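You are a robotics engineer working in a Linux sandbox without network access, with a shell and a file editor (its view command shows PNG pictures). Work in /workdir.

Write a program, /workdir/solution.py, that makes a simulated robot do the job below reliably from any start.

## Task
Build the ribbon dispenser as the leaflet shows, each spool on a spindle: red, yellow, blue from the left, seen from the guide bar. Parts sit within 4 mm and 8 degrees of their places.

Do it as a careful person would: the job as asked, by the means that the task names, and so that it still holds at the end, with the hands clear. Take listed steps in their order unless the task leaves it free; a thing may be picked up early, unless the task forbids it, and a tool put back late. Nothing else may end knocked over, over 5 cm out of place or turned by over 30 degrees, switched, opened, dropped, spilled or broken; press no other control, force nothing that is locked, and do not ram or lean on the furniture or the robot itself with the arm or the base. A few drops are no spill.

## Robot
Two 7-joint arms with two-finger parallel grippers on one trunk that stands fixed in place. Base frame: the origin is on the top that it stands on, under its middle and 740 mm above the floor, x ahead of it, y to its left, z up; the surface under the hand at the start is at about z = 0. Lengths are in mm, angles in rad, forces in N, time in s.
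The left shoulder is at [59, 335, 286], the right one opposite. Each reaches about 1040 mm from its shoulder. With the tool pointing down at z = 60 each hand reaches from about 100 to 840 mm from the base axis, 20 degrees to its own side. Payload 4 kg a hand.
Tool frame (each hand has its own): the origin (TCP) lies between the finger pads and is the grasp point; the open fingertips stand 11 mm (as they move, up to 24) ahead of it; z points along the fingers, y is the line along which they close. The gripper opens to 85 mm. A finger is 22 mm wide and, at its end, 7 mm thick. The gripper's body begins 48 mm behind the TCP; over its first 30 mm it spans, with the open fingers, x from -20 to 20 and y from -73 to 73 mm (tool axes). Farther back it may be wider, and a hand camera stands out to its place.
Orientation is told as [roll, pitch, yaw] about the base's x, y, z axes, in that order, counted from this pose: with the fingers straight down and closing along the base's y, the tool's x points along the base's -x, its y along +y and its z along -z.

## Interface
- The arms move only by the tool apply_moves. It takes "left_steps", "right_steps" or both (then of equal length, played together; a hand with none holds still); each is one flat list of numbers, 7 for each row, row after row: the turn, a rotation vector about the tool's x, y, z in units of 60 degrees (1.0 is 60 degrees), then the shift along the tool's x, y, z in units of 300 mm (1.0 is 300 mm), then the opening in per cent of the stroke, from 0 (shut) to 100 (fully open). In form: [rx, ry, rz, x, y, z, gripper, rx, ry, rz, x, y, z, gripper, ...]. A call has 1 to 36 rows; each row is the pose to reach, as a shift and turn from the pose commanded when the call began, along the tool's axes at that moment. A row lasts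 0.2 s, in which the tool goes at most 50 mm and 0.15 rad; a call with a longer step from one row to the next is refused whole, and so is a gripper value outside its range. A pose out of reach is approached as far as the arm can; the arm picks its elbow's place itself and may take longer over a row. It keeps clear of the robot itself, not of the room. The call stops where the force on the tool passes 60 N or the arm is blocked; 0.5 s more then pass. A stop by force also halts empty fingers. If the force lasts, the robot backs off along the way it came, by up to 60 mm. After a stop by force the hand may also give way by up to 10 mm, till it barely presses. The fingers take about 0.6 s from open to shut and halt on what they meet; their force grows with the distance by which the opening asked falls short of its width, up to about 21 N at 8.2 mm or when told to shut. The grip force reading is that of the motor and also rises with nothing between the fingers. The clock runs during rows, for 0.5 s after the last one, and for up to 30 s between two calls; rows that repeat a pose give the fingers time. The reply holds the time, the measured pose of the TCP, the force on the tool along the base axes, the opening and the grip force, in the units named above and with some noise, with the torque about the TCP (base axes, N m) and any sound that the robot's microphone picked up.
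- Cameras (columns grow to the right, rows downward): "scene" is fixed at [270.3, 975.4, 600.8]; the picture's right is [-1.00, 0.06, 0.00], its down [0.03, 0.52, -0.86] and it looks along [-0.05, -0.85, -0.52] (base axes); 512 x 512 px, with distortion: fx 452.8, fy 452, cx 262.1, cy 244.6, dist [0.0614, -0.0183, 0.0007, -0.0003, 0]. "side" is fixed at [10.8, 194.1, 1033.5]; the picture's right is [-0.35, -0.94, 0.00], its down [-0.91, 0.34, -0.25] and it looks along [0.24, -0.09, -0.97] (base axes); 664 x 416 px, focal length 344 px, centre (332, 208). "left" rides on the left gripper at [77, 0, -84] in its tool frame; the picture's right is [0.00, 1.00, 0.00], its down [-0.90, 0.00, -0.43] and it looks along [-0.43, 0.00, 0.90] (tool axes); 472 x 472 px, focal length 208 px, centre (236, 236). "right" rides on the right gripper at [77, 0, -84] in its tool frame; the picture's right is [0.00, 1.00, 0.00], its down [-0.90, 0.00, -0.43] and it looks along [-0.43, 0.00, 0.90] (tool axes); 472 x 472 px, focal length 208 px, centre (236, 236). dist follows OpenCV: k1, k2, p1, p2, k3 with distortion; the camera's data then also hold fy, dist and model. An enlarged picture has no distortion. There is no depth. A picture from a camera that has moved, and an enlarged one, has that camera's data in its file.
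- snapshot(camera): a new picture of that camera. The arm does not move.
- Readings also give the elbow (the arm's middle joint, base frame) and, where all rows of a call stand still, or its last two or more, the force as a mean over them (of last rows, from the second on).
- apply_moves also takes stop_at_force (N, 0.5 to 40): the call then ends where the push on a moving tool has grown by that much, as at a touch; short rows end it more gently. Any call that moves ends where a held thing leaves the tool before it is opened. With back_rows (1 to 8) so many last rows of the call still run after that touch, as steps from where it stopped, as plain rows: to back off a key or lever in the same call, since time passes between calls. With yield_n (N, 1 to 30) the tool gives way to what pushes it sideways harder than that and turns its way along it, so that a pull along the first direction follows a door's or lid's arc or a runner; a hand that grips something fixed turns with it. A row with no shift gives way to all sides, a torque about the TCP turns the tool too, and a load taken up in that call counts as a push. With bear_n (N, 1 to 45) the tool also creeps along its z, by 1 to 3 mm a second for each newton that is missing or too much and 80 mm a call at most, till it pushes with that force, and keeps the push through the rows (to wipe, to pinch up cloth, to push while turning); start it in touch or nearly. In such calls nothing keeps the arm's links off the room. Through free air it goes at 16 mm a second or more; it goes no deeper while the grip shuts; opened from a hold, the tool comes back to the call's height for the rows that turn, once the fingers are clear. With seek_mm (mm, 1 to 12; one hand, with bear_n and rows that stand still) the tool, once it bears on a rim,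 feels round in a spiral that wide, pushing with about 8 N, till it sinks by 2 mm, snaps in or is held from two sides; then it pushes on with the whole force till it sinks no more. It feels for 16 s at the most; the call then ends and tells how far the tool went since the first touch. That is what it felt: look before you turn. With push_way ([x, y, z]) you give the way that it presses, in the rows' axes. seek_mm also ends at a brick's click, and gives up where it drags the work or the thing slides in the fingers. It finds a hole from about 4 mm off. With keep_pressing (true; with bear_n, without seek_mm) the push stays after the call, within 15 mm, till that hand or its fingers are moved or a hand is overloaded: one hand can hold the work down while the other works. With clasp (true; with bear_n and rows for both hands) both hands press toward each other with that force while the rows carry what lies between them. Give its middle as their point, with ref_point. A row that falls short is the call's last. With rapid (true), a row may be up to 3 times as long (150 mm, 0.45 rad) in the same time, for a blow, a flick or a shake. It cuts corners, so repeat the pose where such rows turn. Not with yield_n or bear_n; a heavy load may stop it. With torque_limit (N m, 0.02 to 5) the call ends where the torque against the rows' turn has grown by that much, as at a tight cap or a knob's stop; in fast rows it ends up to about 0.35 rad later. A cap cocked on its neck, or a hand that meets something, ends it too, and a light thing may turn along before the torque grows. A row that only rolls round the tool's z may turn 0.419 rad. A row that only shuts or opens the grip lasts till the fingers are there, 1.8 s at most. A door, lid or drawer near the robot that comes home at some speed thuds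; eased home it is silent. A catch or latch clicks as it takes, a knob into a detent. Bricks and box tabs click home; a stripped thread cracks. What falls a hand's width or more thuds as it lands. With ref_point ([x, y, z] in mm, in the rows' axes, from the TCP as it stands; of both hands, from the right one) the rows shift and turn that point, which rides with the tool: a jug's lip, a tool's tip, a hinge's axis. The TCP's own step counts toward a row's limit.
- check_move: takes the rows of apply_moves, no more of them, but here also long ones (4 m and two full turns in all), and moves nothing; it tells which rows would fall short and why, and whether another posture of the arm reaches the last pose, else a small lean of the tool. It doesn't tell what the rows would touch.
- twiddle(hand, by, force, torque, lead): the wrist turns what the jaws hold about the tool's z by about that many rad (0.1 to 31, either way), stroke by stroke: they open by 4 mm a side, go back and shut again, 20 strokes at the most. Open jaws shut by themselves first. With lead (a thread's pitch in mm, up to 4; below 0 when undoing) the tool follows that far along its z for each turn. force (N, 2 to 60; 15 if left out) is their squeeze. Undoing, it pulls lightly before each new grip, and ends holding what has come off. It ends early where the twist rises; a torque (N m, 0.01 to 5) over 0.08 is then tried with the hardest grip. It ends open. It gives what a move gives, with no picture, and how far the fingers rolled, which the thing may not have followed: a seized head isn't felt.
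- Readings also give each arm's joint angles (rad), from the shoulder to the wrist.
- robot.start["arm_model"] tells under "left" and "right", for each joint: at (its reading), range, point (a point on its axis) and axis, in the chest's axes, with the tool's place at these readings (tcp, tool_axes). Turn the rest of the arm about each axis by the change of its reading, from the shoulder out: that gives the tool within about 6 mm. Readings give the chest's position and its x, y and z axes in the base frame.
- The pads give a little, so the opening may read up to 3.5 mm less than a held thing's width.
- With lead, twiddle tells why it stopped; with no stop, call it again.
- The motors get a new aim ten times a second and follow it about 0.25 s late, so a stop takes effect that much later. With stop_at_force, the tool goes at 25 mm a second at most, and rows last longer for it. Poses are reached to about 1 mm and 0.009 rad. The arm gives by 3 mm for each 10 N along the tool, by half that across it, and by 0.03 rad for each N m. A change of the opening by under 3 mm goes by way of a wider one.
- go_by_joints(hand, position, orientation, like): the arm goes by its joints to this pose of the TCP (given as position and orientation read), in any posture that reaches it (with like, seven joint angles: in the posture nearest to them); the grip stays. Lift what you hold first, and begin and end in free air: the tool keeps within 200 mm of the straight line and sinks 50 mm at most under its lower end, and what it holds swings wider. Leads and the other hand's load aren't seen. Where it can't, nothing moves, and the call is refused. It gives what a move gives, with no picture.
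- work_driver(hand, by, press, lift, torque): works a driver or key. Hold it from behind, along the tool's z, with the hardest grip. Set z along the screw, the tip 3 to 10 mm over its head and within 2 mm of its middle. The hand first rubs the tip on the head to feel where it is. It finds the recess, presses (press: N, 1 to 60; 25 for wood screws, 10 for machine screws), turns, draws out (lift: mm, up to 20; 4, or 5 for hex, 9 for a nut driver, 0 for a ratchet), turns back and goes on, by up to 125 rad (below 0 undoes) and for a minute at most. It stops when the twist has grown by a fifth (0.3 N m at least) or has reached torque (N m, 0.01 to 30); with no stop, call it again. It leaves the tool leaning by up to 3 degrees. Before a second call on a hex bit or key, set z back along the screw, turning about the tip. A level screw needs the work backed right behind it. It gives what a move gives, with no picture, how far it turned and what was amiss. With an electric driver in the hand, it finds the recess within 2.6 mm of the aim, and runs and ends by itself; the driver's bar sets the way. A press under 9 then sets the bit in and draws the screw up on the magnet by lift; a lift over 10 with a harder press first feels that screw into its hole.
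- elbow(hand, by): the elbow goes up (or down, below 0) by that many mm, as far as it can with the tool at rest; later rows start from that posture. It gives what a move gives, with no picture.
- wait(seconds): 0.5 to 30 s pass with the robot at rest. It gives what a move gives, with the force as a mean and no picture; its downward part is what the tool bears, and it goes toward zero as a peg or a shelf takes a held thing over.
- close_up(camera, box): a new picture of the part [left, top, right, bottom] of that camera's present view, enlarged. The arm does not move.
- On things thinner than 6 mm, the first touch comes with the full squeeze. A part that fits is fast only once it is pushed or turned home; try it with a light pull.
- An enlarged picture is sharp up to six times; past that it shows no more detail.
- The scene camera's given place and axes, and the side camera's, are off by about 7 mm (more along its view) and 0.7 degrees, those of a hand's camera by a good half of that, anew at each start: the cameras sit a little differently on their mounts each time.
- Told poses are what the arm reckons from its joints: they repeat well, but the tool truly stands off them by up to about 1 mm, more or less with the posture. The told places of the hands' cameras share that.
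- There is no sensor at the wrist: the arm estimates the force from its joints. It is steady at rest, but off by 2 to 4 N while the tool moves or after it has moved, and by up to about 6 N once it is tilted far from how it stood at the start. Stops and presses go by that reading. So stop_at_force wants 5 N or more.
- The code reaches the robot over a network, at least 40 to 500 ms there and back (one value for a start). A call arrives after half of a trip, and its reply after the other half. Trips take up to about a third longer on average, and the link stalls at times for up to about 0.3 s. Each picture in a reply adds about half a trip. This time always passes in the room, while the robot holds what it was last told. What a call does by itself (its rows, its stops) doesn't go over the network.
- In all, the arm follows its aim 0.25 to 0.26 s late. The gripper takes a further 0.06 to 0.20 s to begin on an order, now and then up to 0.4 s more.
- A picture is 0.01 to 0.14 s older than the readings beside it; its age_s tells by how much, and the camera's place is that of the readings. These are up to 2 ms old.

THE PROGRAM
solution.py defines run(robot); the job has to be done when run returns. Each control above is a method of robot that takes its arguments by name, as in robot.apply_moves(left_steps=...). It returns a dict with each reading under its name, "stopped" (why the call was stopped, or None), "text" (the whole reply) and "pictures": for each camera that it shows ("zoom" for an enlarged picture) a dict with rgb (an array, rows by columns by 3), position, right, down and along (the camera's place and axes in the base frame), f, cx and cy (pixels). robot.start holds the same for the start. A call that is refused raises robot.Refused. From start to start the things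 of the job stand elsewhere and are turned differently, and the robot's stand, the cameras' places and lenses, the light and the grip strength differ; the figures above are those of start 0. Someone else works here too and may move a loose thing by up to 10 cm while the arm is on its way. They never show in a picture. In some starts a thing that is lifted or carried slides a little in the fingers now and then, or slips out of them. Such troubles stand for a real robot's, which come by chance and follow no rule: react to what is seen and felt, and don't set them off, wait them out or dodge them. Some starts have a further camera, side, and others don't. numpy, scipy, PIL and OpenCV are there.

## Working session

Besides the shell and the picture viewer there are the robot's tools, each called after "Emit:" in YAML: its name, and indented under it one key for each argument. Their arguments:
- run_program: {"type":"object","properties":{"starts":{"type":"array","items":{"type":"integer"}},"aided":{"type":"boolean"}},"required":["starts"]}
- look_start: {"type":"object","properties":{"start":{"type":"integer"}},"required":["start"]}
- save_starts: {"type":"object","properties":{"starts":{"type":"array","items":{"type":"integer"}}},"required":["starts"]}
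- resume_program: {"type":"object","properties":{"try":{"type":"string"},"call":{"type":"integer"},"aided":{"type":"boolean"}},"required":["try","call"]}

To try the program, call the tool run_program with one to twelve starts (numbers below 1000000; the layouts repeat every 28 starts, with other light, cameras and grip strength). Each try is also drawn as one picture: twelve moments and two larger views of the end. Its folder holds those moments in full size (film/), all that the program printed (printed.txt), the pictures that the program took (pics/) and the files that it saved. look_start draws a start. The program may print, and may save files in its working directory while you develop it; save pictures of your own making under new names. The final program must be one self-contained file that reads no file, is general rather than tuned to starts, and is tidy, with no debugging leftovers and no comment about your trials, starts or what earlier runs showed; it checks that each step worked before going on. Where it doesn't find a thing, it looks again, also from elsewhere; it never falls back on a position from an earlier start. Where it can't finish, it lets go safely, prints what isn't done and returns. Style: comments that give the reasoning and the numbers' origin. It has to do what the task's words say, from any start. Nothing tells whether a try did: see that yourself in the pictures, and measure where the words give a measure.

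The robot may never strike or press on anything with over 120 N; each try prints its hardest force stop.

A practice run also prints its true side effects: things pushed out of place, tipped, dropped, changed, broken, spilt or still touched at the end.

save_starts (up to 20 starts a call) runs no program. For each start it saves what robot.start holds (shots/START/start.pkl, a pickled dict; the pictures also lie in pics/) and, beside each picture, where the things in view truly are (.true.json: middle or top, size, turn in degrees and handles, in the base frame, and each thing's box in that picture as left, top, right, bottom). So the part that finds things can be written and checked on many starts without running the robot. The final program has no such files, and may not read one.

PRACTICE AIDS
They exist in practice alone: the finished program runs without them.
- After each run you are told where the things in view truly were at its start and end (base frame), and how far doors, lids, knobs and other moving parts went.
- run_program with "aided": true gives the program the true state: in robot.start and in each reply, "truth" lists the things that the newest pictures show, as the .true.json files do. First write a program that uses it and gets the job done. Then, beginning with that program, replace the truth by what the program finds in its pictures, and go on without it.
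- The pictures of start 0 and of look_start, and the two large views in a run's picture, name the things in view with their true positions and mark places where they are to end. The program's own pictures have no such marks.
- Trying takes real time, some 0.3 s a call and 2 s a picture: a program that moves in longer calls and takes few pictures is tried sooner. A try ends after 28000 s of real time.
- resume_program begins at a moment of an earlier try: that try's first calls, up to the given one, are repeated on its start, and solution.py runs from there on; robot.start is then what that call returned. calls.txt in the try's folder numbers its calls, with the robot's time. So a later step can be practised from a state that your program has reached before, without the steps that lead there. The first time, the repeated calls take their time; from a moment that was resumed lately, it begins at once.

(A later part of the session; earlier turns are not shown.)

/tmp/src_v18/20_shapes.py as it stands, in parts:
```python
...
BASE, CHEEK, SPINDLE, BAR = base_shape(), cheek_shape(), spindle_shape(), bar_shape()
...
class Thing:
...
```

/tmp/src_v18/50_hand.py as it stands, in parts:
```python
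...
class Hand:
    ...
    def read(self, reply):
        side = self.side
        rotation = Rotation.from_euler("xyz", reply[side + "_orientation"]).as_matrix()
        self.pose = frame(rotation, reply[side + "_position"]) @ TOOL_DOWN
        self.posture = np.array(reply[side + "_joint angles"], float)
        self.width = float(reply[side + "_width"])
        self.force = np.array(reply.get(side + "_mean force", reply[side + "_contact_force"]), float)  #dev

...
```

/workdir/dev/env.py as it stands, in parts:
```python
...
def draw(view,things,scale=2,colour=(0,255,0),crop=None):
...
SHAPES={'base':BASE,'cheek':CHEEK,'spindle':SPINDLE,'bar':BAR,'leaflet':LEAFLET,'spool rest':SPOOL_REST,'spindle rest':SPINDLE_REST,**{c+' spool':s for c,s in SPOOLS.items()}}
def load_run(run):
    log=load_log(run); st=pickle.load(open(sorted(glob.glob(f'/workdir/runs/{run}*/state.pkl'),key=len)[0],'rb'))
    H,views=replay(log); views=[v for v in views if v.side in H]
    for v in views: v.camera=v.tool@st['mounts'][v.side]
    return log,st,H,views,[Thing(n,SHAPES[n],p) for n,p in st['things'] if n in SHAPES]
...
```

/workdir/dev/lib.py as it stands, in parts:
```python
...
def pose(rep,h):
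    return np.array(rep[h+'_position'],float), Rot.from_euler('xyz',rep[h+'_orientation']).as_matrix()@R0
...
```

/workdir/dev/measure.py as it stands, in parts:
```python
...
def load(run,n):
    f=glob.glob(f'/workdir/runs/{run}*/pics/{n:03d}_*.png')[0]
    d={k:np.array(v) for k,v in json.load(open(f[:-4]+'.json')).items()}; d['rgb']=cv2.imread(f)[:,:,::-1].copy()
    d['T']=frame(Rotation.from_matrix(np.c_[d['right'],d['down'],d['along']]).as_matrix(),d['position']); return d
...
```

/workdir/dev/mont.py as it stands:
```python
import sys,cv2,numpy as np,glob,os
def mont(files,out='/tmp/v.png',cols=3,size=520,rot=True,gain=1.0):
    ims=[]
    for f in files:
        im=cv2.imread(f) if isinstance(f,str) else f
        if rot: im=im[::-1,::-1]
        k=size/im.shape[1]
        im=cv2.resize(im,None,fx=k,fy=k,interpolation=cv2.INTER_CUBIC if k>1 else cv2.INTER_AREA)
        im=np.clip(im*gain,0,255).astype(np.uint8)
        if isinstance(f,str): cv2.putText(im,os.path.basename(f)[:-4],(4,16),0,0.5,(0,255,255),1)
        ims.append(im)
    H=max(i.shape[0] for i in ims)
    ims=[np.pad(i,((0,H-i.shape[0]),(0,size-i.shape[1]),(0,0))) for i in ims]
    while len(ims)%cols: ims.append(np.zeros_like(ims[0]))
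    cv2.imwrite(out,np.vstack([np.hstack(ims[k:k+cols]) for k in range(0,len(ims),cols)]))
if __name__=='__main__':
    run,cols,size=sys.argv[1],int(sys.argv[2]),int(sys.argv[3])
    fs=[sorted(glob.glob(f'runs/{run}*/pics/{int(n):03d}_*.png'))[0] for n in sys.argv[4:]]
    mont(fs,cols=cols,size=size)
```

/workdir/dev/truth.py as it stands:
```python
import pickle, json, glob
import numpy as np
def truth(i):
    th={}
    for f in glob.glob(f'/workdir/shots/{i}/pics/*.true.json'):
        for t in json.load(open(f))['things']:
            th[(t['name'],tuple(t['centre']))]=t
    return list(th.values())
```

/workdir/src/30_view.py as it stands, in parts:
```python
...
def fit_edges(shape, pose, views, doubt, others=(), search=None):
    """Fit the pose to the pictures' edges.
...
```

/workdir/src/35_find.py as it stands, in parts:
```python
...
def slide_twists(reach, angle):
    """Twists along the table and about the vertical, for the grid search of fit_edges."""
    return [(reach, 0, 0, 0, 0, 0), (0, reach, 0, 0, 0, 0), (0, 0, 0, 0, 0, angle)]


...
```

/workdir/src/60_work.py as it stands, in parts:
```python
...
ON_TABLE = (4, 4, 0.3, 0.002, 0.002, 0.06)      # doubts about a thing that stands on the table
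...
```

```bash
cd /workdir; cat src/55_scene.py src/50_hand.py
```

```text
# ----------------------------------------------------------------------------------------------
# What stands where, and ways for the arms between it. The robot keeps clear of itself but not
# of the room, so every move is checked here first.
# ----------------------------------------------------------------------------------------------

ARM_MARGIN = 6.0        # on top of the balls, which are a little larger than the links
TRAVEL_MARGIN = 16.0    # round the fingers and their load, between the places of work
AMPLE = 20.0            # more room than this is no better
CLUTTER_HEIGHT = 110.0  # of the tallest loose things, the gift boxes; all travel goes over it
NEAREST, FARTHEST = 255.0, 690.0    # how far from its column a hand can hang straight down
MIDDLE = np.array([330.0, 0.0, 0.0])        # where both hands work well

TAKE, PUT, THREAD = "take", "put", "thread"     # what a hand comes to a part for

Way = collections.namedtuple("Way", "cost at empty loaded empty_posture loaded_posture")


def ball_gaps(points, balls):
    return (cdist(points, balls[:, :3]) - balls[:, 3]).min(1, initial=np.inf)


def outline(width=STROKE / 2, load=None):
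    """Sparse points on the fingers and on what they hold (a Thing in the tool frame)."""
    points = sparse_hand_points(round(width))
    return points if load is None else np.vstack([points, apply(load.pose, load.shape.sparse_filling)])


class Scene:
    def __init__(self):
        self.things = []
        self.clutter = LEAFLET.corners[:, 2].max()      # the height of what may stand about unseen
        self.fence = UNFENCED

    def fence_in(self, views, hands):
        """Where the table shows no wall stands, so the arms stay within the outline of what showed."""
        points = [hand.arm.shoulder[:2] + (x, y) for hand in hands for x in (-130, 130) for y in (-100, 100)]
        points += [corner[:2] for thing in self.things for corner in thing.bounds()]
        for view in views:
            table = (hue_names(view) == "table") & ~view.blocked
            table &= view.rgb[..., 1] > 0.7 * np.median(view.rgb[..., 1][table])   # dark grey is bluish too
            rows, columns = np.nonzero(cv2.erode(table.astype(np.uint8), np.ones((7, 7), np.uint8))[::4, ::4])
            rays = np.c_[(4 * np.c_[columns, rows] - view.centre) / view.f, np.ones(len(rows))] @ view.camera[:3, :3].T
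            rays = rays[rays[:, 2] < -0.3]
            points += list(view.eye[:2] - rays[:, :2] * view.eye[2] / rays[:, 2:])
        self.fence = ConvexHull(points).equations

    def gaps(self, centres, radii, fixed, spared, floor):
        """Room round each ball or point, up to AMPLE. `fixed` are the balls of the other arm."""
        low, high = centres.min(0), centres.max(0)
        reach = radii.max() + AMPLE

        def near(middles, sizes):
            return np.linalg.norm(np.clip(middles, low, high) - middles, axis=-1) < sizes + reach

        gaps = np.minimum(centres[:, 2] - floor, reach)
        for a, b, c in self.fence[(box_corners(low, high)[:, :2] @ self.fence[:, :2].T + self.fence[:, 2]).max(0) > -reach]:
            gaps = np.minimum(gaps, -(a * centres[:, 0] + b * centres[:, 1] + c))
        # From the robot's own parts, the fingers too keep the arm's margin.
        extra = np.maximum(ARM_MARGIN - radii, 0)
        for thing in [MAST, *self.things]:
            if thing not in spared and near(thing.middle, thing.shape.radius):
                gaps = np.minimum(gaps, thing.distance(centres, reach) - extra * (thing is MAST))
        return np.minimum(gaps, ball_gaps(centres, fixed[near(fixed[:, :3], fixed[:, 3])]) - extra) - radii

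    def arm_room(self, hand, postures, other=None, floor=0.0):
        """The least room in mm beyond the margin; other is the other arm's posture, if not its present one."""
        arm = hand.arm
        balls, radii, moving = arm.balls(postures), arm.radii + ARM_MARGIN, arm.link_of > 1
        least = self.gaps(balls[:, moving].reshape(-1, 3), np.tile(radii[moving], len(postures)),
                          hand.other.balls(other), (), floor).min()
        far_end, near_end = arm.link_of > 5, arm.link_of < 4
        own = np.linalg.norm(balls[:, far_end, None] - balls[:, None, near_end], axis=3)
        return min(least, AMPLE, (own - radii[far_end, None] - arm.radii[near_end]).min())

    def hand_room(self, hand, tools, points, margin, spared=(), other=None, floor=0.0):
        """The same for points that ride with the tool; they also keep clear of the hand's own column."""
        centres = (points @ tools[:, :3, :3].transpose(0, 2, 1) + tools[:, None, :3, 3]).reshape(-1, 3)
        fixed = np.vstack([hand.other.balls(other), hand.arm.column])
        return self.gaps(centres, np.full(1, margin), fixed, spared, floor).min()

    def room(self, hand, postures, points, margin, other=None, floor=0.0):
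        return min(self.arm_room(hand, postures, other, floor),
                   self.hand_room(hand, hand.arm.tools(postures), points, margin, (), other, floor))

    def way(self, hand, part, grasp, how, at, empty, loaded):
        """How the hand can come to the part with its tool at the pose `at` and leave it, or None.

        empty and loaded are the corners of the two paths, as shifts from `at` out to free air.
        The cost grows as the room to obstacles and to the joints' ends gets scarce. The other
        arm is taken to be parked.
        """
        corners = np.array([*empty[::-1], np.zeros(3), *loaded])
        legs = [np.linspace(a, b, int(np.linalg.norm(b - a) / 15) + 2) for a, b in zip(corners, corners[1:])]
        poses = np.tile(at, (sum(map(len, legs)), 1, 1))
        poses[:, :3, 3] += np.vstack(legs)
        turning_point = sum(map(len, legs[:len(empty)]))
        parked = hand.other.park
        for swivel in SWIVELS:
            postures, spare = hand.arm.solve(poses, np.full(len(poses), swivel))
            if spare.min() < 0.04 or np.abs(np.diff(postures, axis=0)).max() > 0.4:
                WHY.append("ik")  #dev
                continue
            wide = self.arm_room(hand, postures, parked)
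            if wide >= 0:
                break
            WHY.append("arm%.0f" % wide)  #dev
        else:
            return None
        room = functools.partial(self.hand_room, hand, other=parked)
        load, width = Thing(part.name, part.shape, inverse(grasp.tool)), grasp.empty_width(how)
        body, own = apply(load.pose, load.shape.sparse_filling), part.family()
        # A part may be lifted off whatever it touches, but be put only on what is made to bear it.
        seats = [thing for thing in self.things if thing.distance(apply(at, body), 4).min() < 4 and (
            how == TAKE or thing.shape.core in CARRIERS or (how == THREAD and thing.shape in ROUND))]
        if (room(poses[:1], outline(width), TRAVEL_MARGIN) < 0
                or room(poses[-1:], outline(load=load), TRAVEL_MARGIN, own) < 0
                or room(poses[turning_point:], body, 3, seats + own, floor=-7) < 0
                or room(poses[:turning_point + 2], hand_points(round(width)), 0.5, [part], floor=-1) < 0
                or room(poses[turning_point:], hand_points(round(grasp.width)), 0.5, own, floor=-1) < 0):
            WHY.append("fingers %.1f %.1f %.1f %.1f %.1f" % (room(poses[:1], outline(width), TRAVEL_MARGIN), room(poses[-1:], outline(load=load), TRAVEL_MARGIN, own), room(poses[turning_point:], body, 3, seats + own, floor=-7), room(poses[:turning_point + 2], hand_points(round(width)), 0.5, [part], floor=-1), room(poses[turning_point:], hand_points(round(grasp.width)), 0.5, own, floor=-1)))  #dev
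            return None
        cost = abs(swivel) + 1 - wide / AMPLE + max(0.0, 1 - spare.min() / 0.25)
        return Way(cost, at, empty, loaded, postures[0], postures[-1])

    def stepping_stones(self, hand, ends):
        """Postures to go by: the ends raised or drawn in and out, and rings round the column."""
        arm, poses = hand.arm, []
        tools = arm.tools(ends)
        for tool in tools:
            outward = unit((tool[:3, 3] - arm.shoulder) * (1, 1, 0))
            poses += [shift(*(out * outward + up * UP)) @ tool
                      for out in (0, 70, -70) for up in (0, 70, 160) if out or up]
        stones, slack = arm.solve(np.array(poses), np.zeros(len(poses)))
        stones = list(stones[slack > 0])
        for radius, height in ((290, 260), (400, 260), (300, 420), (230, 520)):
            ring = hand.hanging_posture(radius, height)
            for azimuth, wrist in itertools.product(np.arange(-150, 151, 30) * DEG, ends[:, 6]):
                stones.append(np.r_[azimuth * arm.signs[0], ring[1:6], wrist])
        if hand.load is None or not hand.load.riders:
            return stones
        # A loose spindle creeps out of a bore that slopes by 12 degrees, so the spool is kept level.
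        tools = arm.tools(np.array([*stones, *np.linspace(*ends, 9)[1:-1]]))
        bores = (tools @ hand.load.pose)[:, :3, 0]
        tools[:, :3, :3] = about(unit(np.cross(UP, bores)), np.arcsin(bores[:, 2])) @ tools[:, :3, :3]
        level, slack = arm.solve(tools, np.zeros(len(tools)))
        return stones + list(level[slack > 0])

    def route(self, hand, goal, tilt=4 * DEG):
        """Postures that lead to the goal, with a clear straight line in joint space between them.

        On the way a spool may tilt by so much more than at the ends.
        """
        points = outline(hand.width, hand.load)
        ends = np.array([hand.posture, goal])
        room = functools.partial(self.room, hand, points=points, margin=TRAVEL_MARGIN,
                                 floor=self.clutter + ARM_MARGIN - TRAVEL_MARGIN)
        # An end that is already closer than the margin may stay that close, but no closer.
        least, steepest = min(0.0, room(ends) - 2), hand.bore_slope(ends) + tilt

        def clear(a, b):
            if any(np.abs(np.r_[a, b] - leg).max() < 0.1 for leg in hand.refused):
                return False
            sweep = np.abs(b - a) @ (700, 700, 500, 600, 300, 330, 130)     # mm for each rad, at most
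            postures = np.linspace(a, b, int(sweep / 30) + 3)
            tools = hand.arm.tools(postures)
            track = tools[:, :3, 3]
            # What go_by_joints accepts, with some room: 200 mm off the line, 50 mm under its end.
            if np.linalg.norm(track - np.linspace(track[0], track[-1], len(track)), axis=1).max() > 150:
                return False
            if track[:, 2].min() < min(track[0, 2], track[-1, 2]) - 35:
                return False
            return hand.bore_slope(postures) <= steepest and room(postures) >= least

        if clear(*ends):
            return [goal]
        stones = [stone for stone in self.stepping_stones(hand, ends) if hand.bore_slope(stone[None]) < steepest]
        nodes = np.array([*ends, *(stone for stone in stones if room(stone[None]) > 0)])
        lengths, checked = cdist(nodes, nodes) + 0.5, set()
        for _ in range(300):        # the shortest way, with its legs checked only when it uses them
            total, before = dijkstra(lengths, indices=1, return_predecessors=True)
            if np.isinf(total[0]):
                break
            path = [0]
            while path[-1] != 1:
                path.append(before[path[-1]])
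            for a, b in zip(path, path[1:]):
                if (a, b) not in checked and not clear(nodes[a], nodes[b]):
                    lengths[a, b] = lengths[b, a] = 0       # no leg
                    break
                checked.add((a, b))
            else:
                return list(nodes[path[1:]])
        if hand.load is not None and hand.load.riders and tilt < 10 * DEG:
            return self.route(hand, goal, 2 * tilt)
        raise Trouble(f"no clear way for the {hand.side} hand")

# ----------------------------------------------------------------------------------------------
# One hand: its moves, its grip and its camera.
# ----------------------------------------------------------------------------------------------

ROW_SHIFT, ROW_TURN, MOST_ROWS = 45.0, 0.14, 36      # a little under what a row may take
SHARPEST_BOX = 472 / 6                                # an enlargement is sharp up to six times


class Trouble(Exception):
    """A step did not go as planned; the job looks round again and goes on from what it sees."""


class Hopeless(Exception):
    """The job cannot be finished."""


class Hand:
    def __init__(self, robot, side):
        self.robot, self.side, self.other = robot, side, None
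        start = robot.start
        chest = frame(np.transpose(start["chest axes"]), start["chest position"])
        self.arm = Arm(start["arm_model"][side], chest)
        self.read(start)
        self.aim, self.opening = self.pose, min(STROKE, self.width)
        self.mount = inverse(self.pose) @ View(start["pictures"][side]).told
        self.load, self.grasp = None, None      # what it holds, as a Thing in the tool frame, and how
        self.setbacks = 0       # how often this load has failed to get to its place
        self.park = self.posture
        self.failures = collections.Counter()       # how often each grasp has come to grief
        self.refused = []       # the two postures of each leg that go_by_joints would not go
        self.way_out = []       # poses that lead from between the things to free air, last first

    def read(self, reply):
        side = self.side
        rotation = Rotation.from_euler("xyz", reply[side + "_orientation"]).as_matrix()
        self.pose = frame(rotation, reply[side + "_position"]) @ TOOL_DOWN
        self.posture = np.array(reply[side + "_joint angles"], float)
        self.width = float(reply[side + "_width"])
        self.force = np.array(reply.get(side + "_mean force", reply[side + "_contact_force"]), float)  #dev

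    def dropped(self):
        return self.load is not None and self.width < self.grasp.width / 2

    def take_reply(self, reply, aim):
        """Returns why the move did not end well, or None."""
        self.read(reply)
        why = reply["stopped"]
        if not why and "out of reach" in reply["text"] and apart(self.pose, aim)[0] > 3:
            why = "out of reach"
        self.aim = self.pose if why else aim
        return f"the {self.load.name} has left the fingers" if self.dropped() else why

    def rows_to(self, poses, opening):
        """The flat list that apply_moves takes: steps from the present aim, along the tool's axes."""
        back, rows = inverse(self.aim), []
        for pose in poses:
            step = back @ pose
            rows += [*rotation_vector(step) / (60 * DEG), *step[:3, 3] / 300, 100 * opening / STROKE]
        return [float(number) for number in rows]

    def follow(self, poses, opening=None, **options):
        """Play one row for each pose. Returns why it was stopped, or None."""
        self.opening = self.opening if opening is None else float(np.clip(opening, 0, STROKE))
        for first in range(0, len(poses), MOST_ROWS):
            part = poses[first:first + MOST_ROWS]
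            steps = {self.side + "_steps": self.rows_to(part, self.opening)}
            if why := self.take_reply(self.robot.apply_moves(**steps, **options), part[-1]):
                return why
        return None

    def move(self, goal, step=ROW_SHIFT, opening=None, rest=0, **options):
        """Go straight to the goal, and rest there for so many rows."""
        twist = twist_between(self.aim, goal)
        count = int(max(np.linalg.norm(twist[:3]) / step, np.linalg.norm(twist[3:]) / ROW_TURN)) + 1
        poses = [nudged(self.aim, twist * (k + 1) / count) for k in range(count)]
        return self.follow(poses + [goal] * rest, opening, **options)

    def grip(self, opening):
        return self.follow([self.aim] * 2, opening)

    def swing(self, posture):
        """Go by the joints: rows that turn far let the elbow wander. Returns why it failed, or None."""
        pose = self.arm.tools(posture[None])[0]
        angles = Rotation.from_matrix((pose @ TOOL_DOWN)[:3, :3]).as_euler("xyz")
        try:
            reply = self.robot.go_by_joints(hand=self.side, position=pose[:3, 3].tolist(),
                                            orientation=angles.tolist(), like=posture.tolist())
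        except self.robot.Refused as refusal:
            self.refused.append(np.r_[self.posture, posture])
            return f"refused: {refusal}"
        return self.take_reply(reply, pose)

    def balls(self, posture=None):
        posture = self.posture if posture is None else posture
        fingers = apply(self.arm.tools(posture[None])[0], FINGER_BALLS[:, :3])
        return np.vstack([np.c_[self.arm.balls(posture[None])[0], self.arm.radii],
                          np.c_[fingers, FINGER_BALLS[:, 3]]])

    def hanging_posture(self, radius, height, azimuth=0.0, wrist=0.0):
        """The posture with the tool straight down, this far from the column."""
        x, y = self.arm.shoulder[:2] + radius * np.array([np.cos(azimuth), np.sin(azimuth)])
        pose = shift(x, y, height) @ turn(z=azimuth + np.pi) @ TOOL_DOWN
        return np.r_[self.arm.solve(pose[None], np.zeros(1))[0][0, :6], wrist]

    def parked(self):
        return np.abs(self.posture - self.park)[:6].max() < 0.25

    def held(self):
        """The load where it is now: a list of one Thing, or of none."""
        if self.load is None:
            return []
        return [Thing(self.load.name, self.load.shape, self.pose @ self.load.pose)]

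    def bore_slope(self, postures):
        """The most that a held spool with a spindle in it slopes in these postures."""
        if self.load is None or not self.load.riders:
            return 0.0
        return np.abs((self.arm.tools(postures) @ self.load.pose)[:, 2, 0]).max()

    def give_up_load(self):
        """Hand the load back, with its pose in the base frame again."""
        part, self.load = self.load, None
        part.move_to(self.pose @ part.pose)
        return part

    def view_of(self, picture, blockers=()):
        fingers = Thing("fingers", hand_shape(round(min(self.width, STROKE))), self.pose)
        balls = np.vstack([self.balls()[np.flatnonzero(self.arm.link_of < 7)], self.other.balls()])
        view = View(picture, self.pose @ self.mount, [fingers, *blockers], balls)
        view.hand, view.tool = self, self.pose
        return view

    def look(self, points=None, at_load=False):
        """A picture: the whole view, or enlarged to what shows these points."""
        blockers = [] if at_load else self.held()
        if points is None:
            return self.view_of(self.robot.snapshot(camera=self.side)["pictures"][self.side], blockers)
        whole = View(self.robot.start["pictures"][self.side], self.pose @ self.mount)
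        pixels = np.clip(whole.project(np.array(points)), 0, whole.size)
        low, high = pixels.min(0), pixels.max(0)
        half = np.clip((high - low).max() + 12, SHARPEST_BOX, whole.size.min()) / 2
        middle = np.clip((low + high) / 2, half, whole.size - half)
        box = [round(float(value)) for value in (*(middle - half), *(middle + half))]
        return self.view_of(self.robot.close_up(camera=self.side, box=box)["pictures"]["zoom"], blockers)

    def calibrate(self, views, thing, reach):
        """Find how the camera truly sits on the hand, from its pictures of one thing on the table.

        With the right mount, pictures from all sides agree on where the thing is; now they may
        differ by `reach` mm. The thing's pose is corrected too. If too few pictures show it well,
        nothing changes.
        """
        sightings = []
        for view in views:
            view.camera = view.tool @ self.mount
            fit = fit_edges(thing.shape, thing.pose, [view], (reach, reach, reach, 0.04, 0.04, 0.08),
                            search=slide_twists(reach, reach / 230))
            fit = fit_edges(thing.shape, fit.pose, [view], (8, 8, 8, 0.04, 0.04, 0.04))
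            if fit.support > 0.78:
                wander = np.diag([0.2, 0.2, 0.2, 0.001, 0.001, 0.001]) ** 2     # of the arm's own reading
                weights = np.linalg.cholesky(np.linalg.inv(fit.variance + wander)).T
                sightings.append((view.tool, inverse(view.camera) @ fit.pose, weights))
        if len(sightings) < 3:
            note("calibrate FAILED", self.side)
            return

        def unpack(numbers):
            return (self.mount @ nudged(np.eye(4), numbers[:6]),
                    on_table(*numbers[6:]))

        def misfit(numbers):
            mount, pose = unpack(numbers)
            return np.concatenate([numbers[:6] / (5, 5, 7, 0.008, 0.008, 0.008)] + [    # the stated play
                weights @ twist_between(pose, tool @ mount @ seen) for tool, seen, weights in sightings])

        guess = np.r_[np.zeros(6), thing.pose[:2, 3], heading(thing.pose)]
        solved = least_squares(misfit, guess, loss="soft_l1", x_scale="jac")
        note("calibrate", self.side, len(sightings), solved.x[:3], solved.x[3:6] * 1e3, np.abs(solved.fun).max())
        self.mount, thing.pose = unpack(solved.x)
```

```bash
cd /workdir; cat dev/env.py dev/notes.sh; bash dev/notes.sh 019_start26 'leg' 260 | tail -60
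```

```text
import sys,glob,pickle,time
sys.path.insert(0,'/workdir/dev')
for _f in sorted(glob.glob('/workdir/src/*.py')): exec(compile(open(_f).read(),_f,'exec'))
_JOB=[None]; VERBOSE[0]=True
from truth import truth
from mont import mont
np.set_printoptions(precision=2,suppress=True,linewidth=170)
def true_things(layout):
    out=[]
    for t in truth(layout%28):
        n=t['name']; x,y,z=t['centre']; a=t['yaw']*DEG
        if n=='dispenser base': out.append(Thing('base',BASE,on_table(x,y,a)))
        elif n=='dispenser cheek': out.append(Thing('cheek',CHEEK,on_table(x,y,a)))
        elif n=='spool spindle': out.append(Thing('spindle',SPINDLE,on_table(x,y,a+np.pi/2,z)))
        elif n.endswith('ribbon spool'): c=n.split()[0]; out.append(Thing(c+' spool',SPOOLS[c],on_table(x,y,a+np.pi/2,z)))
        elif n=='guide bar': out.append(Thing('bar',BAR,on_table(x,y,a,z)))
        elif n=='spindle rest': out.append(Thing(n,SPINDLE_REST,on_table(x,y,a)))
        elif n=='spool rest': out.append(Thing(n,SPOOL_REST,on_table(x,y,a)))
        elif n=='leaflet': out.append(Thing(n,LEAFLET,on_table(x,y,a)))
        else:
            s=Shape('other'); a_,b_,c_=t['size']; s.box((-a_/2,-b_/2,0),(a_/2,b_/2,c_)); out.append(Thing(n,s,on_table(x,y,a)))
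    return out
class FakeRobot:
    class Refused(Exception): pass
    def __init__(s,start): s.start=start
def load_log(run): return pickle.load(open(sorted(glob.glob(f'/workdir/runs/{run}*/log.pkl'),key=len)[0],'rb'))
def replay(log):
    """yields (index, hand or None, view)"""
    r=FakeRobot(log[0][2]); H={s:Hand(r,s) for s in('left','right')}
    H['left'].other,H['right'].other=H['right'],H['left']
    out=[]
    for i,(m,k,rep) in enumerate(log):
        if 'left_position' in rep:
            for h in H.values(): h.read(rep)
        for n,p in rep.get('pictures',{}).items():
            cam=k.get('camera',n)
            if cam in H: v=H[cam].view_of(p); v.side=cam; v.tool=H[cam].pose; v.posture=H[cam].posture; v.width=H[cam].width
            else: v=View(p,balls=np.vstack([H["left"].balls(),H["right"].balls()])); v.side=cam
            v.index=i; out.append(v)
    return H,out
def draw(view,things,scale=2,colour=(0,255,0),crop=None):
    im=cv2.resize(np.ascontiguousarray(view.rgb[:,:,::-1]),None,fx=scale,fy=scale,interpolation=cv2.INTER_CUBIC)
    for t in things:
        if view.depth(t.middle)<20: continue
        eye=apply(inverse(t.pose),view.eye)
        loc,_=t.shape.edge_points(eye,max(0.5,2.5/view.scale(t.middle)))
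        k=~t.shape.hides(loc,eye); P=apply(t.pose,loc[k])
        for o in things:
            if o is not t and len(P): P=P[~o.hides(P,view.eye)]
        px,s=view.open_at(P)
        for u,v in (px[s]+0.5)*scale-0.5: im[int(round(v)),int(round(u))]=colour
    if crop is not None:
        px=(view.project(crop)+.5)*scale; lo=np.clip(px.min(0)-10,0,None).astype(int); hi=(px.max(0)+10).astype(int); im=im[lo[1]:hi[1],lo[0]:hi[0]]
    return im
def plan_view(things,title='',extra=(),k=0.55):
    im=np.full((int(800*k),int(1300*k),3),255,np.uint8)
    P=lambda p:np.stack([(650-p[...,1])*k,(700-p[...,0])*k],-1).round().astype(np.int32)
    col={'red spool':(0,0,255),'yellow spool':(0,200,200),'blue spool':(255,0,0),'base':(30,60,120),'bar':(0,140,180)}
    for y in(330,-330):
        c=tuple(int(v) for v in P(np.array([60,y,0]))); cv2.circle(im,c,int(46*k),(120,120,120),-1); cv2.circle(im,c,int(242*k),(200,200,200),1)
    things=[MAST]+list(things)
    for i,t in enumerate(things):
        for c in t.shape.pieces: cv2.polylines(im,[cv2.convexHull(P(apply(t.pose,c)))],True,col.get(t.name,(0,0,0)),1)
        if t.name=='cheek': cv2.circle(im,tuple(int(v) for v in P(apply(t.pose,(0,-42,0)))),3,(0,160,0),-1); cv2.putText(im,str([u for u in things if u.name=='cheek'].index(t)),tuple(int(v)+6 for v in P(t.pose[:3,3])),0,0.4,(0,0,200),1)
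    cv2.putText(im,title,(5,20),0,0.7,(0,0,0),2); return im
SHAPES={'base':BASE,'cheek':CHEEK,'spindle':SPINDLE,'bar':BAR,'leaflet':LEAFLET,'spool rest':SPOOL_REST,'spindle rest':SPINDLE_REST,**{c+' spool':s for c,s in SPOOLS.items()}}
def load_run(run):
    log=load_log(run); st=pickle.load(open(sorted(glob.glob(f'/workdir/runs/{run}*/state.pkl'),key=len)[0],'rb'))
    H,views=replay(log); views=[v for v in views if v.side in H]
    for v in views: v.camera=v.tool@st['mounts'][v.side]
    return log,st,H,views,[Thing(n,SHAPES[n],p) for n,p in st['things'] if n in SHAPES]
def builder_from(run):
    log,st,H,views,things=load_run(run)
    b=Builder(FakeRobot(log[0][2]))
    for h in b.hands: h.mount=st['mounts'][h.side]; h.park=st['parks'][h.side]; h.posture=h.park
    b.scene.fence=st['fence']; b.scene.things=things; b.base=b.named('base')[0]
    return b
#!/bin/bash
grep -v "^\[[0-9]*\] \(leg\|park\|${2:-zzz}\)" /workdir/runs/$1/notes.txt | sed 's/  */ /g; s/\[ /[/g' | cut -c1-${3:-220}
[387] TROUBLE the left arm on its way: the spindle has left the fingers
[395] review base 0.91 1197
[395] review bar 0.94 330
[395] review spindle rest 0.94 468
[395] review yellow spool 0.88 224
[395] locate spindle [((0.85, 0.98, 93), [335.0, 74.0, 6.0]), ((0.81, 0.72, 86), [323.0, 64.0, 22.0]), ((0.62, 0.86, 28), [325.0, -188.0, 22.0]), ((0.56, 0.67, 30), [-146.0, 269.0, 6.0])]
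[404] verify spindle 0.6 490 [334.43 73.38 6.52] [-0.3 -0.73 0.47 0.16 -0.12 -13.89]
[404] anyhow [0.46 0.47 0.45 0.48 0.4 0.47 0.46 0.45] 495
[404] verify free 0.48 499 [337.76 70.64 7.9 ] [0.06 0.05 -1. ]
[413] verify spindle 0.34 489 [325.05 62.05 22. ] [1.59 -1.51 0.49 0.62 1.53 0.47]
[413] anyhow [0.43 0.43 0.44 0.4 0.44 0.44 0.36 0.39] 508
[413] verify free 0.44 507 [338.08 70.32 10.32] [-0.14 -0.02 0.99]
[422] verify spindle 0.29 235 [325.82 -193.69 21.52] [1.06 -6.03 -0. -0.33 -0.27 0.09]
[422] anyhow [0.33 0.35 0.37 0.45 0.36 0.33 0.26 0.33] 200
[422] verify free 0.33 200 [345.5 -184.72 61.55] [-0.32 0.56 0.76]
[435] verify spindle 0.22 492 [-145.46 270.1 4.71] [1.02 0.87 -1.28 -0.2 0.2 -18.14]
[435] anyhow [0.25 0.36 0.41 0.4 0.38 0.11 0.16 0.08] 312
[435] verify free 0.41 198 [-113.18 288.93 137.62] [0.26 -0.11 0.96]
[444] verify spindle 0.22 584 [298.7 3.57 142.09] [4.46 -1.58 0.57 0.2 -0.11 -1.35]
[444] anyhow [0.45 0.46 0.47 0.56 0.55 0.55 0.49 0.44] 220
[444] verify free 0.45 220 [290.94 14.69 22.84] [0.99 -0.15 -0.04]
[450] locate spindle [((0.82, 0.85, 613), [334.0, 74.0, 6.0]), ((0.6, 1.0, 4), [620.0, 112.0, 21.0]), ((0.87, 0.49, 85), [168.0, 580.0, 6.0]), ((0.68, 0.6, 210), [320.0, -180.0, 21.0])]
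[460] verify spindle 0.28 468 [165.52 582.66 2.8 ] [-2.52 2.69 -3.15 0.07 -0.06 -9.01]
[460] anyhow [0.89 0.36 0.37 0.43 0.42 0.4 0.4 0.35] 38
[460] verify free 0.89 38 [179.38 585.87 192.88] [-0.03 0.2 -0.98]
[470] verify spindle 0.28 330 [316.09 -179.82 21.18] [-4.13 0.34 -0.26 -0.94 1.52 0.47]
[470] anyhow [0.36 0.57 0.33 0.36 0.42 0.41 0.31 0.22] 39
[470] verify free 0.36 39 [346.32 -188.65 62.42] [-0.72 0.66 -0.23]
[482] verify spindle 0.31 485 [-22.93 391.77 6.06] [1.82 1.22 0.1 0.01 -0.01 -9.1 ]
[482] anyhow [0.13 0.13 0.14 0.17 0.17 0.1 0.12 0.1 ] 284
[482] verify free 0.17 285 [-32.87 389.81 64.05] [-0.54 0.83 0.14]
[491] locate spindle [((0.9, 0.41, 246), [-17.0, 399.0, 6.0]), ((0.69, 0.57, 380), [319.0, -178.0, 21.0]), ((0.88, 0.37, 387), [-66.0, 349.0, 5.0]), ((0.91, 0.31, 172), [251.0, 666.0, 6.0])]
[503] verify spindle 0.18 451 [-15.22 401.99 5.54] [1.63 3.35 -0.4 0.02 -0.02 -9.8 ]
[503] anyhow [0.21 0.19 0.2 0.24 0.15 0.14 0.13 0.14] 272
[503] verify free 0.24 321 [-24.61 388.9 74.74] [0.57 -0.54 -0.62]
[512] verify spindle 0.21 477 [-64.49 351.17 4.57] [1.74 2.49 -0.92 0.05 -0.05 -7.57]
[512] anyhow [0.25 0.11 0.12 0.13 0.14 0.11 0.2 0.2 ] 178
[512] verify free 0.25 178 [-83.97 325.48 136.23] [-0.46 0.28 0.85]
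[523] verify spindle 0.29 483 [248.51 665.29 4.58] [-2.02 -0.23 -1.18 0.13 -0.13 2.48]
[523] anyhow [0. 0. 0. 0. 0.34 0. 0. 0. ] 0
[523] verify free 0.34 56 [237.74 660.51 206.47] [-0.78 -0.62 0.03]
[529] locate spindle [((0.91, 0.42, 472), [-16.0, 400.0, 6.0]), ((0.93, 0.35, 272), [249.0, 665.0, 6.0]), ((0.9, 0.38, 612), [-61.0, 354.0, 5.0]), ((0.69, 0.57, 380), [319.0, -178.0, 21.0])]
[535] locate spindle [((0.8, 0.87, 1142), [334.0, 74.0, 6.0]), ((0.91, 0.42, 472), [-16.0, 400.0, 6.0]), ((0.93, 0.35, 272), [249.0, 665.0, 6.0]), ((0.9, 0.38, 612), [-61.0, 354.0, 5.0])]
[542] locate spindle [((0.79, 0.86, 1187), [334.0, 74.0, 6.0]), ((0.89, 0.41, 639), [-32.0, 383.0, 6.0]), ((0.91, 0.37, 374), [247.0, 663.0, 6.0]), ((0.9, 0.38, 670), [-61.0, 354.0, 5.0])]
[553] verify spindle 0.29 357 [-29.48 384.8 5.26] [2.29 1.4 -0.5 0.08 -0.08 -16.32]
[553] anyhow [0.1 0.07 0.12 0.11 0.1 0.09 0.12 0.14] 398
[553] verify free 0.14 283 [-29.08 370.99 85.09] [0.08 1. -0.04]
[562] locate spindle [((0.9, 0.41, 720), [-32.0, 383.0, 6.0]), ((0.9, 0.4, 760), [-53.0, 362.0, 5.0]), ((0.91, 0.37, 374), [247.0, 663.0, 6.0]), ((0.73, 0.54, 491), [319.0, -179.0, 21.0])]
[574] verify spindle 0.32 480 [-52.01 362.7 4.72] [1.24 1.16 -0.57 0.01 -0.01 -10.57]
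[574] anyhow [0.21 0.21 0.21 0.13 0.17 0.33 0.24 0.27] 175
[574] verify free 0.33 70 [-51.7 375.76 119.92] [0.68 0.13 0.72]
[582] locate spindle [((0.9, 0.4, 847), [-32.0, 383.0, 6.0]), ((0.9, 0.37, 883), [-54.0, 361.0, 5.0]), ((0.89, 0.38, 433), [251.0, 666.0, 5.0]), ((0.87, 0.4, 407), [216.0, 632.0, 5.0])]
[591] verify spindle 0.18 482 [214.16 631.49 5.17] [-1.81 -0.33 -0.21 -0.02 0.02 1.67]
[591] anyhow [0. 0. 0.04 0.35 0. 0. 0. 0. ] 0
[591] verify free 0.35 62 [198.73 633.16 184.49] [-0.71 0.11 -0.7 ]
[598] locate spindle [((0.9, 0.39, 543), [251.0, 667.0, 5.0]), ((0.9, 0.38, 912), [-54.0, 361.0, 5.0]), ((0.88, 0.39, 507), [203.0, 619.0, 5.0]), ((0.73, 0.53, 518), [319.0, -179.0, 22.0])]
[608] verify spindle 0.2 484 [202.7 620.06 4.52] [-0.62 0.75 -0.79 -0.01 0.01 5.38]
[608] anyhow [0. 0. 0. 0. 0. 0. 0. 0.] 0
[608] verify free 0. 0 [189.57 643.5 184.45] [0.14 0.85 0.51]
[608] END the spindle is nowhere to be seen
```

```bash
cd /workdir; cat > /tmp/a26.py <<'E'
exec(open('/workdir/dev/env.py').read())
run='019_start26'
log,st,H,views,things=load_run(run)
snaps=pickle.load(open(f'/workdir/runs/{run}/snaps.pkl','rb'))
s=[s for s in snaps if s['index'] in(403,404,405)][0]
print(s['index'],s['name'])
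vs=[v for v in views if 395<=v.index<=404]
print([(v.index,v.side,round(v.f)) for v in vs])
en=[v for v in vs if v.f>300][-3:]
things=[Thing(n,SHAPES[n],p) for n,p,_ in s['things']]
fit=fit_edges(SPINDLE,s['pose'],en,ON_TABLE,things,slide_twists(6,0.2))
print(fit.support,fit.pose)
for v in en:
    f=fit_edges(SPINDLE,fit.pose,[v],(0.01,)*3+(1e-4,)*3,things); g=fit_edges(SPINDLE,fit.pose,[v],ON_TABLE,things); print(f.support,g.support,g.count,g.pose[:3,3])
ims=[draw(v,[Thing('s',SPINDLE,fit.pose)],1) for v in en]
cv2.imwrite('/tmp/v.png',np.hstack([cv2.resize(i,(500,500)) for i in ims]))
E
python3 /tmp/a26.py; cat src/30_view.py
```

```text
404 spindle
[(396, 'left', 208), (397, 'left', 1258), (399, 'left', 208), (400, 'left', 1242), (402, 'left', 208), (403, 'left', 1242)]
0.5979591836734693 [[  0.6   -0.8   -0.   334.43]
 [  0.8    0.6   -0.    73.38]
 [  0.    -0.     1.     6.52]
 [  0.     0.     0.     1.  ]]
0.367816091954023 0.5517241379310345 174 [334.09  73.66   6.49]
0.831081081081081 0.8783783783783784 148 [334.6   73.47   6.86]
0.6130952380952381 0.7023809523809523 168 [334.18  73.     6.55]

# ----------------------------------------------------------------------------------------------
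# Pictures, and fitting a shape's edges to them.
# ----------------------------------------------------------------------------------------------


class View:
    """A picture with its camera. `blockers` are the fingers and their load, `balls` the arms."""

    def __init__(self, picture, camera=None, blockers=(), balls=np.zeros((0, 4))):
        self.rgb = np.ascontiguousarray(picture["rgb"])
        self.size = np.array(self.rgb.shape[1::-1])
        self.f = float(picture["f"])
        self.centre = np.array([picture["cx"], picture["cy"]], float) - 0.5
        axes = np.transpose([picture["right"], picture["down"], picture["along"]])
        self.told = frame(Rotation.from_matrix(axes).as_matrix(), picture["position"])
        self.camera = self.told if camera is None else camera
        self.blockers, self.balls = list(blockers), balls

    @property
    def eye(self):
        return self.camera[:3, 3]

    def depth(self, points):
        return (points - self.eye) @ self.camera[:3, 2]

    def scale(self, point):
        """Pixels for a mm at this point."""
        return self.f / max(self.depth(point), 30.0)

    def project(self, points):
        local = (points - self.eye) @ self.camera[:3, :3]
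        return local[..., :2] / np.maximum(local[..., 2:], 1e-3) * self.f + self.centre

    def contains(self, pixels, margin=3):
        return ((pixels >= margin) & (pixels <= self.size - 1 - margin)).all(-1)

    def cover(self, things, spare, counts=lambda tint: True):
        """Mask of the pixels that the things cover, grown by `spare` pixels."""
        mask = np.zeros(self.rgb.shape[:2], np.uint8)
        for thing in things:
            for corners in itertools.compress(thing.shape.pieces, map(counts, thing.shape.tints)):
                corners = apply(thing.pose, corners)
                corners = corners[self.depth(corners) > 5]
                if len(corners) > 2:
                    pixels = np.clip(self.project(corners), -2e4, 2e4).round().astype(np.int32)
                    cv2.fillConvexPoly(mask, cv2.convexHull(pixels), 1)
        return cv2.dilate(mask, np.ones((2 * spare + 1,) * 2, np.uint8)) > 0

    def handled(self):
        """Mask of the pixels that the fingers and their load cover, with 1.5 mm to spare."""
        return self.cover(self.blockers, int(self.f / 120 * 1.5))

    def blocked(self):
        """Mask of the pixels in which any part of the robot may show."""
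        mask = (self.handled | self.cover([MAST], 2)).astype(np.uint8)
        for ball in self.balls:
            away = np.linalg.norm(ball[:3] - self.eye)
            if self.depth(ball[:3]) > ball[3]:
                axis = (ball[:3] - self.eye) / away
                u = unit(np.cross(axis, self.camera[:3, 0] + 0.1))
                angle = np.arange(12)[:, None] * np.pi / 6
                rim = ball[:3] + 1.12 * ball[3] * (np.cos(angle) * u + np.sin(angle) * np.cross(axis, u))
                cv2.fillConvexPoly(mask, np.clip(self.project(rim), -2e4, 2e4).astype(np.int32), 1)
        return mask > 0

    def behind_robot(self, points):
        """Which of the points have the mast or an arm before them."""
        rays, centres = points - self.eye, self.balls[:, :3] - self.eye
        share = np.clip(rays @ centres.T / (rays ** 2).sum(1, keepdims=True), 0, 1)
        passing = np.linalg.norm(share[..., None] * rays[:, None] - centres, axis=2)
        return (passing < 1.05 * self.balls[:, 3]).any(1) | MAST.hides(points, self.eye, -2)

    def open_at(self, points):
        """Pixels of the points, and which of them are in the picture and clear of the robot."""
        pixels = self.project(points)
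        seen = self.contains(pixels)
        column, row = pixels[seen].round().astype(int).T
        hidden, doubtful = self.handled[row, column], self.blocked[row, column]
        hidden[doubtful] |= self.behind_robot(points[seen][doubtful])
        seen[seen] = ~hidden
        return pixels, seen

    def smooth(self):
        """A root evens out the contrast between dark wood and bright plastic."""
        return cv2.GaussianBlur(np.sqrt(self.rgb.astype(np.float32) + 12) * 20, (0, 0), 0.8)

    def grain(self):
        """The slope that the picture's grain alone gives."""
        return float(np.median(np.linalg.norm(np.diff(self.smooth[::4], axis=1), axis=2)))


def lookup(image, pixels):
    """The image's values at fractional pixels of any array shape."""
    flat = pixels.reshape(-1, 2).astype(np.float32)
    padded = np.resize(flat, (len(flat) // 1024 + 1, 1024, 2))
    values = cv2.remap(image, padded, None, cv2.INTER_LINEAR, borderMode=cv2.BORDER_REPLICATE)
    return values.reshape(-1, *image.shape[2:])[:len(flat)].reshape(pixels.shape[:-1] + image.shape[2:])


class Traces:
    """A shape's visible edge points in one view, with the picture's slope across each of them."""

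    STEP = 0.5      # pixels between the samples across an edge

    def __init__(self, view, shape, pose, others, reach, spacing=4.0):
        middle = apply(pose, shape.middle)
        scale = view.scale(middle)
        eye = apply(inverse(pose), view.eye)
        local, along = shape.edge_points(eye, max(spacing / scale, shape.radius / 60))
        points = apply(pose, local)
        pixels, keep = view.open_at(points)
        tangent = view.project(apply(pose, local + 0.1 * along)) - pixels
        keep &= np.linalg.norm(tangent, axis=1) > 0.025 * scale     # not seen end-on
        keep[keep] = ~shape.hides(local[keep], eye)
        for other in others:
            if keep.any():
                keep[keep] = ~other.hides(points[keep], view.eye)
        self.view, self.local, self.pixels = view, local[keep], pixels[keep]
        tangent = unit(tangent[keep])
        self.normal = tangent[:, ::-1] * (1, -1)
        self.offsets = np.arange(-np.ceil(reach) - 1, np.ceil(reach) + 1.1, self.STEP)
        across = self.pixels[:, None] + self.offsets[:, None] * self.normal[:, None]
        profile = sum(lookup(view.smooth, across + k * tangent[:, None]) for k in (-1.5, 0, 1.5)) / 3
        self.slope = np.linalg.norm(profile[:, 2:] - profile[:, :-2], axis=2)
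        self.offsets = self.offsets[1:-1]
        self.faint = 0.7 + 1.3 * view.grain
        # Two edges within 3 pixels blur into one line that lies on neither.
        self.lone = np.ones(len(self.local), bool)
        a, b = cKDTree(self.pixels).query_pairs(spacing, output_type="ndarray").T
        gap = np.abs(((self.pixels[a] - self.pixels[b]) * self.normal[a]).sum(1))
        crowded = (gap > 0.6) & (gap < 3)
        self.lone[a[crowded]] = self.lone[b[crowded]] = False

    def rates(self, pose):
        """Pixels across the edge for each unit of the six parts of a twist of the pose."""
        view, points = self.view, apply(pose, self.local)
        ray = (view.project(points) - view.centre) / view.f
        pull = np.c_[self.normal, -(self.normal * ray).sum(1)] * (view.f / view.depth(points))[:, None]
        pull = pull @ view.camera[:3, :3].T
        return np.c_[pull, np.cross(points - pose[:3, 3], pull)]

    def moved(self, pose):
        """How far across its edge each point lies at another pose, in pixels."""
        return ((self.view.project(apply(pose, self.local)) - self.pixels) * self.normal).sum(1)

    def peaks(self):
        """Where the slope peaks, to a fraction of a pixel, and how clearly (0 to 1)."""
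        left, mid, right = self.slope[:, :-2], self.slope[:, 1:-1], self.slope[:, 2:]
        is_peak = (mid >= left) & (mid > right) & (mid > self.faint)
        # A sharpened picture has faint echoes beside each strong edge.
        is_peak &= mid > 0.3 * maximum_filter1d(mid, 13, axis=1)
        place = self.offsets[1:-1] + self.STEP / 2 * (left - right) / np.minimum(left - 2 * mid + right, -1e-6)
        return place, is_peak * np.minimum(mid / (4 * self.faint), 1.0)

    def misses(self, pose, tolerance):
        """For each point the way to the likeliest edge in the picture, and that edge's weight."""
        place, clarity = self.peaks
        miss = place - self.moved(pose)[:, None]
        weight = clarity * np.maximum(1 - (miss / tolerance) ** 2, 0) ** 2
        rows, best = np.arange(len(miss)), weight.argmax(1)
        return miss[rows, best], weight[rows, best]


Fit = collections.namedtuple("Fit", "pose support count variance")


def best_nudge(traces, pose, freedom, steps=9):
    """Try a grid over the twists (rows of `freedom`); the one that lays most points on edges wins."""
    grid = np.array(list(itertools.product(np.linspace(-1, 1, steps), repeat=len(freedom))))
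    twists, score = grid @ freedom, -0.02 * (grid ** 2).sum(1)
    count = sum(len(trace.local) for trace in traces)
    for trace in traces:
        rates = trace.rates(pose)
        blur = np.abs(rates @ freedom.T).mean() / (steps - 1) / trace.STEP
        _, clarity = trace.peaks
        near = gaussian_filter1d(clarity, 1.5 + blur, axis=1) * (1.5 + blur) * 2.5
        index = ((twists @ rates.T - trace.offsets[1]) / trace.STEP).round().astype(int)
        index = np.clip(index, 0, near.shape[1] - 1)
        score += np.minimum(near, 1)[np.arange(len(rates)), index].sum(1) / count
    return nudged(pose, twists[score.argmax()])


def fit_edges(shape, pose, views, doubt, others=(), search=None):
    """Fit the pose to the pictures' edges.

    doubt: how far the pose may be off, as the standard deviations of the six parts of a twist, or
    as six twists in rows. search: up to four twists over which a grid is tried first.
    The fit's support is the share of the visible edge points that lie on an edge in the pictures,
    its variance the covariance of the twist by which it may still be off.
    """
    doubt = np.diag(doubt) if np.ndim(doubt) == 1 else doubt
    stiffness = np.linalg.inv(doubt.T @ doubt)
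    start = pose

    def traces_at(reach_mm, least_pixels, spacing=4.0):
        middle = apply(pose, shape.middle)
        found = [Traces(view, shape, pose, others, reach_mm * view.scale(middle) + least_pixels, spacing)
                 for view in views if view.depth(middle) > 40]
        return [trace for trace in found if len(trace.local) > 3]

    if search is not None:
        for share in (1.0, 0.35):
            freedom = np.array(search) * share
            reach = np.linalg.norm(freedom[:, :3].sum(0)) + shape.radius * np.linalg.norm(freedom[:, 3:])
            traces = traces_at(reach, 3, 6.0)
            if traces:
                pose = best_nudge(traces, pose, freedom, 11 if len(freedom) < 4 else 7)
    for tolerance_mm, least_pixels in ((1.2, 2.5), (0.5, 2.0), (0.1, 1.5)):
        traces = traces_at(tolerance_mm, least_pixels + 1)
        if not traces:
            return Fit(start, 0.0, 0, doubt.T @ doubt)
        for _ in range(4):
            # A line's points share their errors, so each counts as if it were off by a pixel.
            normal, pull = stiffness.copy(), stiffness @ twist_between(pose, start)
            for trace in traces:
                tolerance = tolerance_mm * trace.view.scale(pose[:3, 3]) + least_pixels
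                miss, weight = trace.misses(pose, tolerance)
                weight = weight * np.where(trace.lone, 1.0, 0.15)
                rates = trace.rates(pose)
                normal += rates.T @ (rates * weight[:, None])
                pull += rates.T @ (weight * miss)
            pose = nudged(pose, np.linalg.solve(normal, pull))
    on_edge = np.concatenate([trace.misses(pose, 2.0)[1] > 0.15 for trace in traces])
    return Fit(pose, on_edge.mean(), len(on_edge), np.linalg.inv(normal))


def merit(fit):
    """The support of a few edge points says little."""
    return fit.support * fit.count / (fit.count + 20)


def fit_closely(shape, pose, views, doubt, others, search):
    """As fit_edges, but also from the pose as it is, and from beside the result.

    The search may take one edge of a cap or a flange for the other, a few mm along the part.
    """
    fits = [fit_edges(shape, pose, views, doubt, others, twists) for twists in (search, None)]
    best = max(fits, key=merit)
    beside = max((fit_edges(shape, best.pose @ shift(x), views, doubt, others) for x in (-6, -3, 3, 6)), key=merit)
    return beside if merit(beside) > merit(best) + 0.02 else best
```

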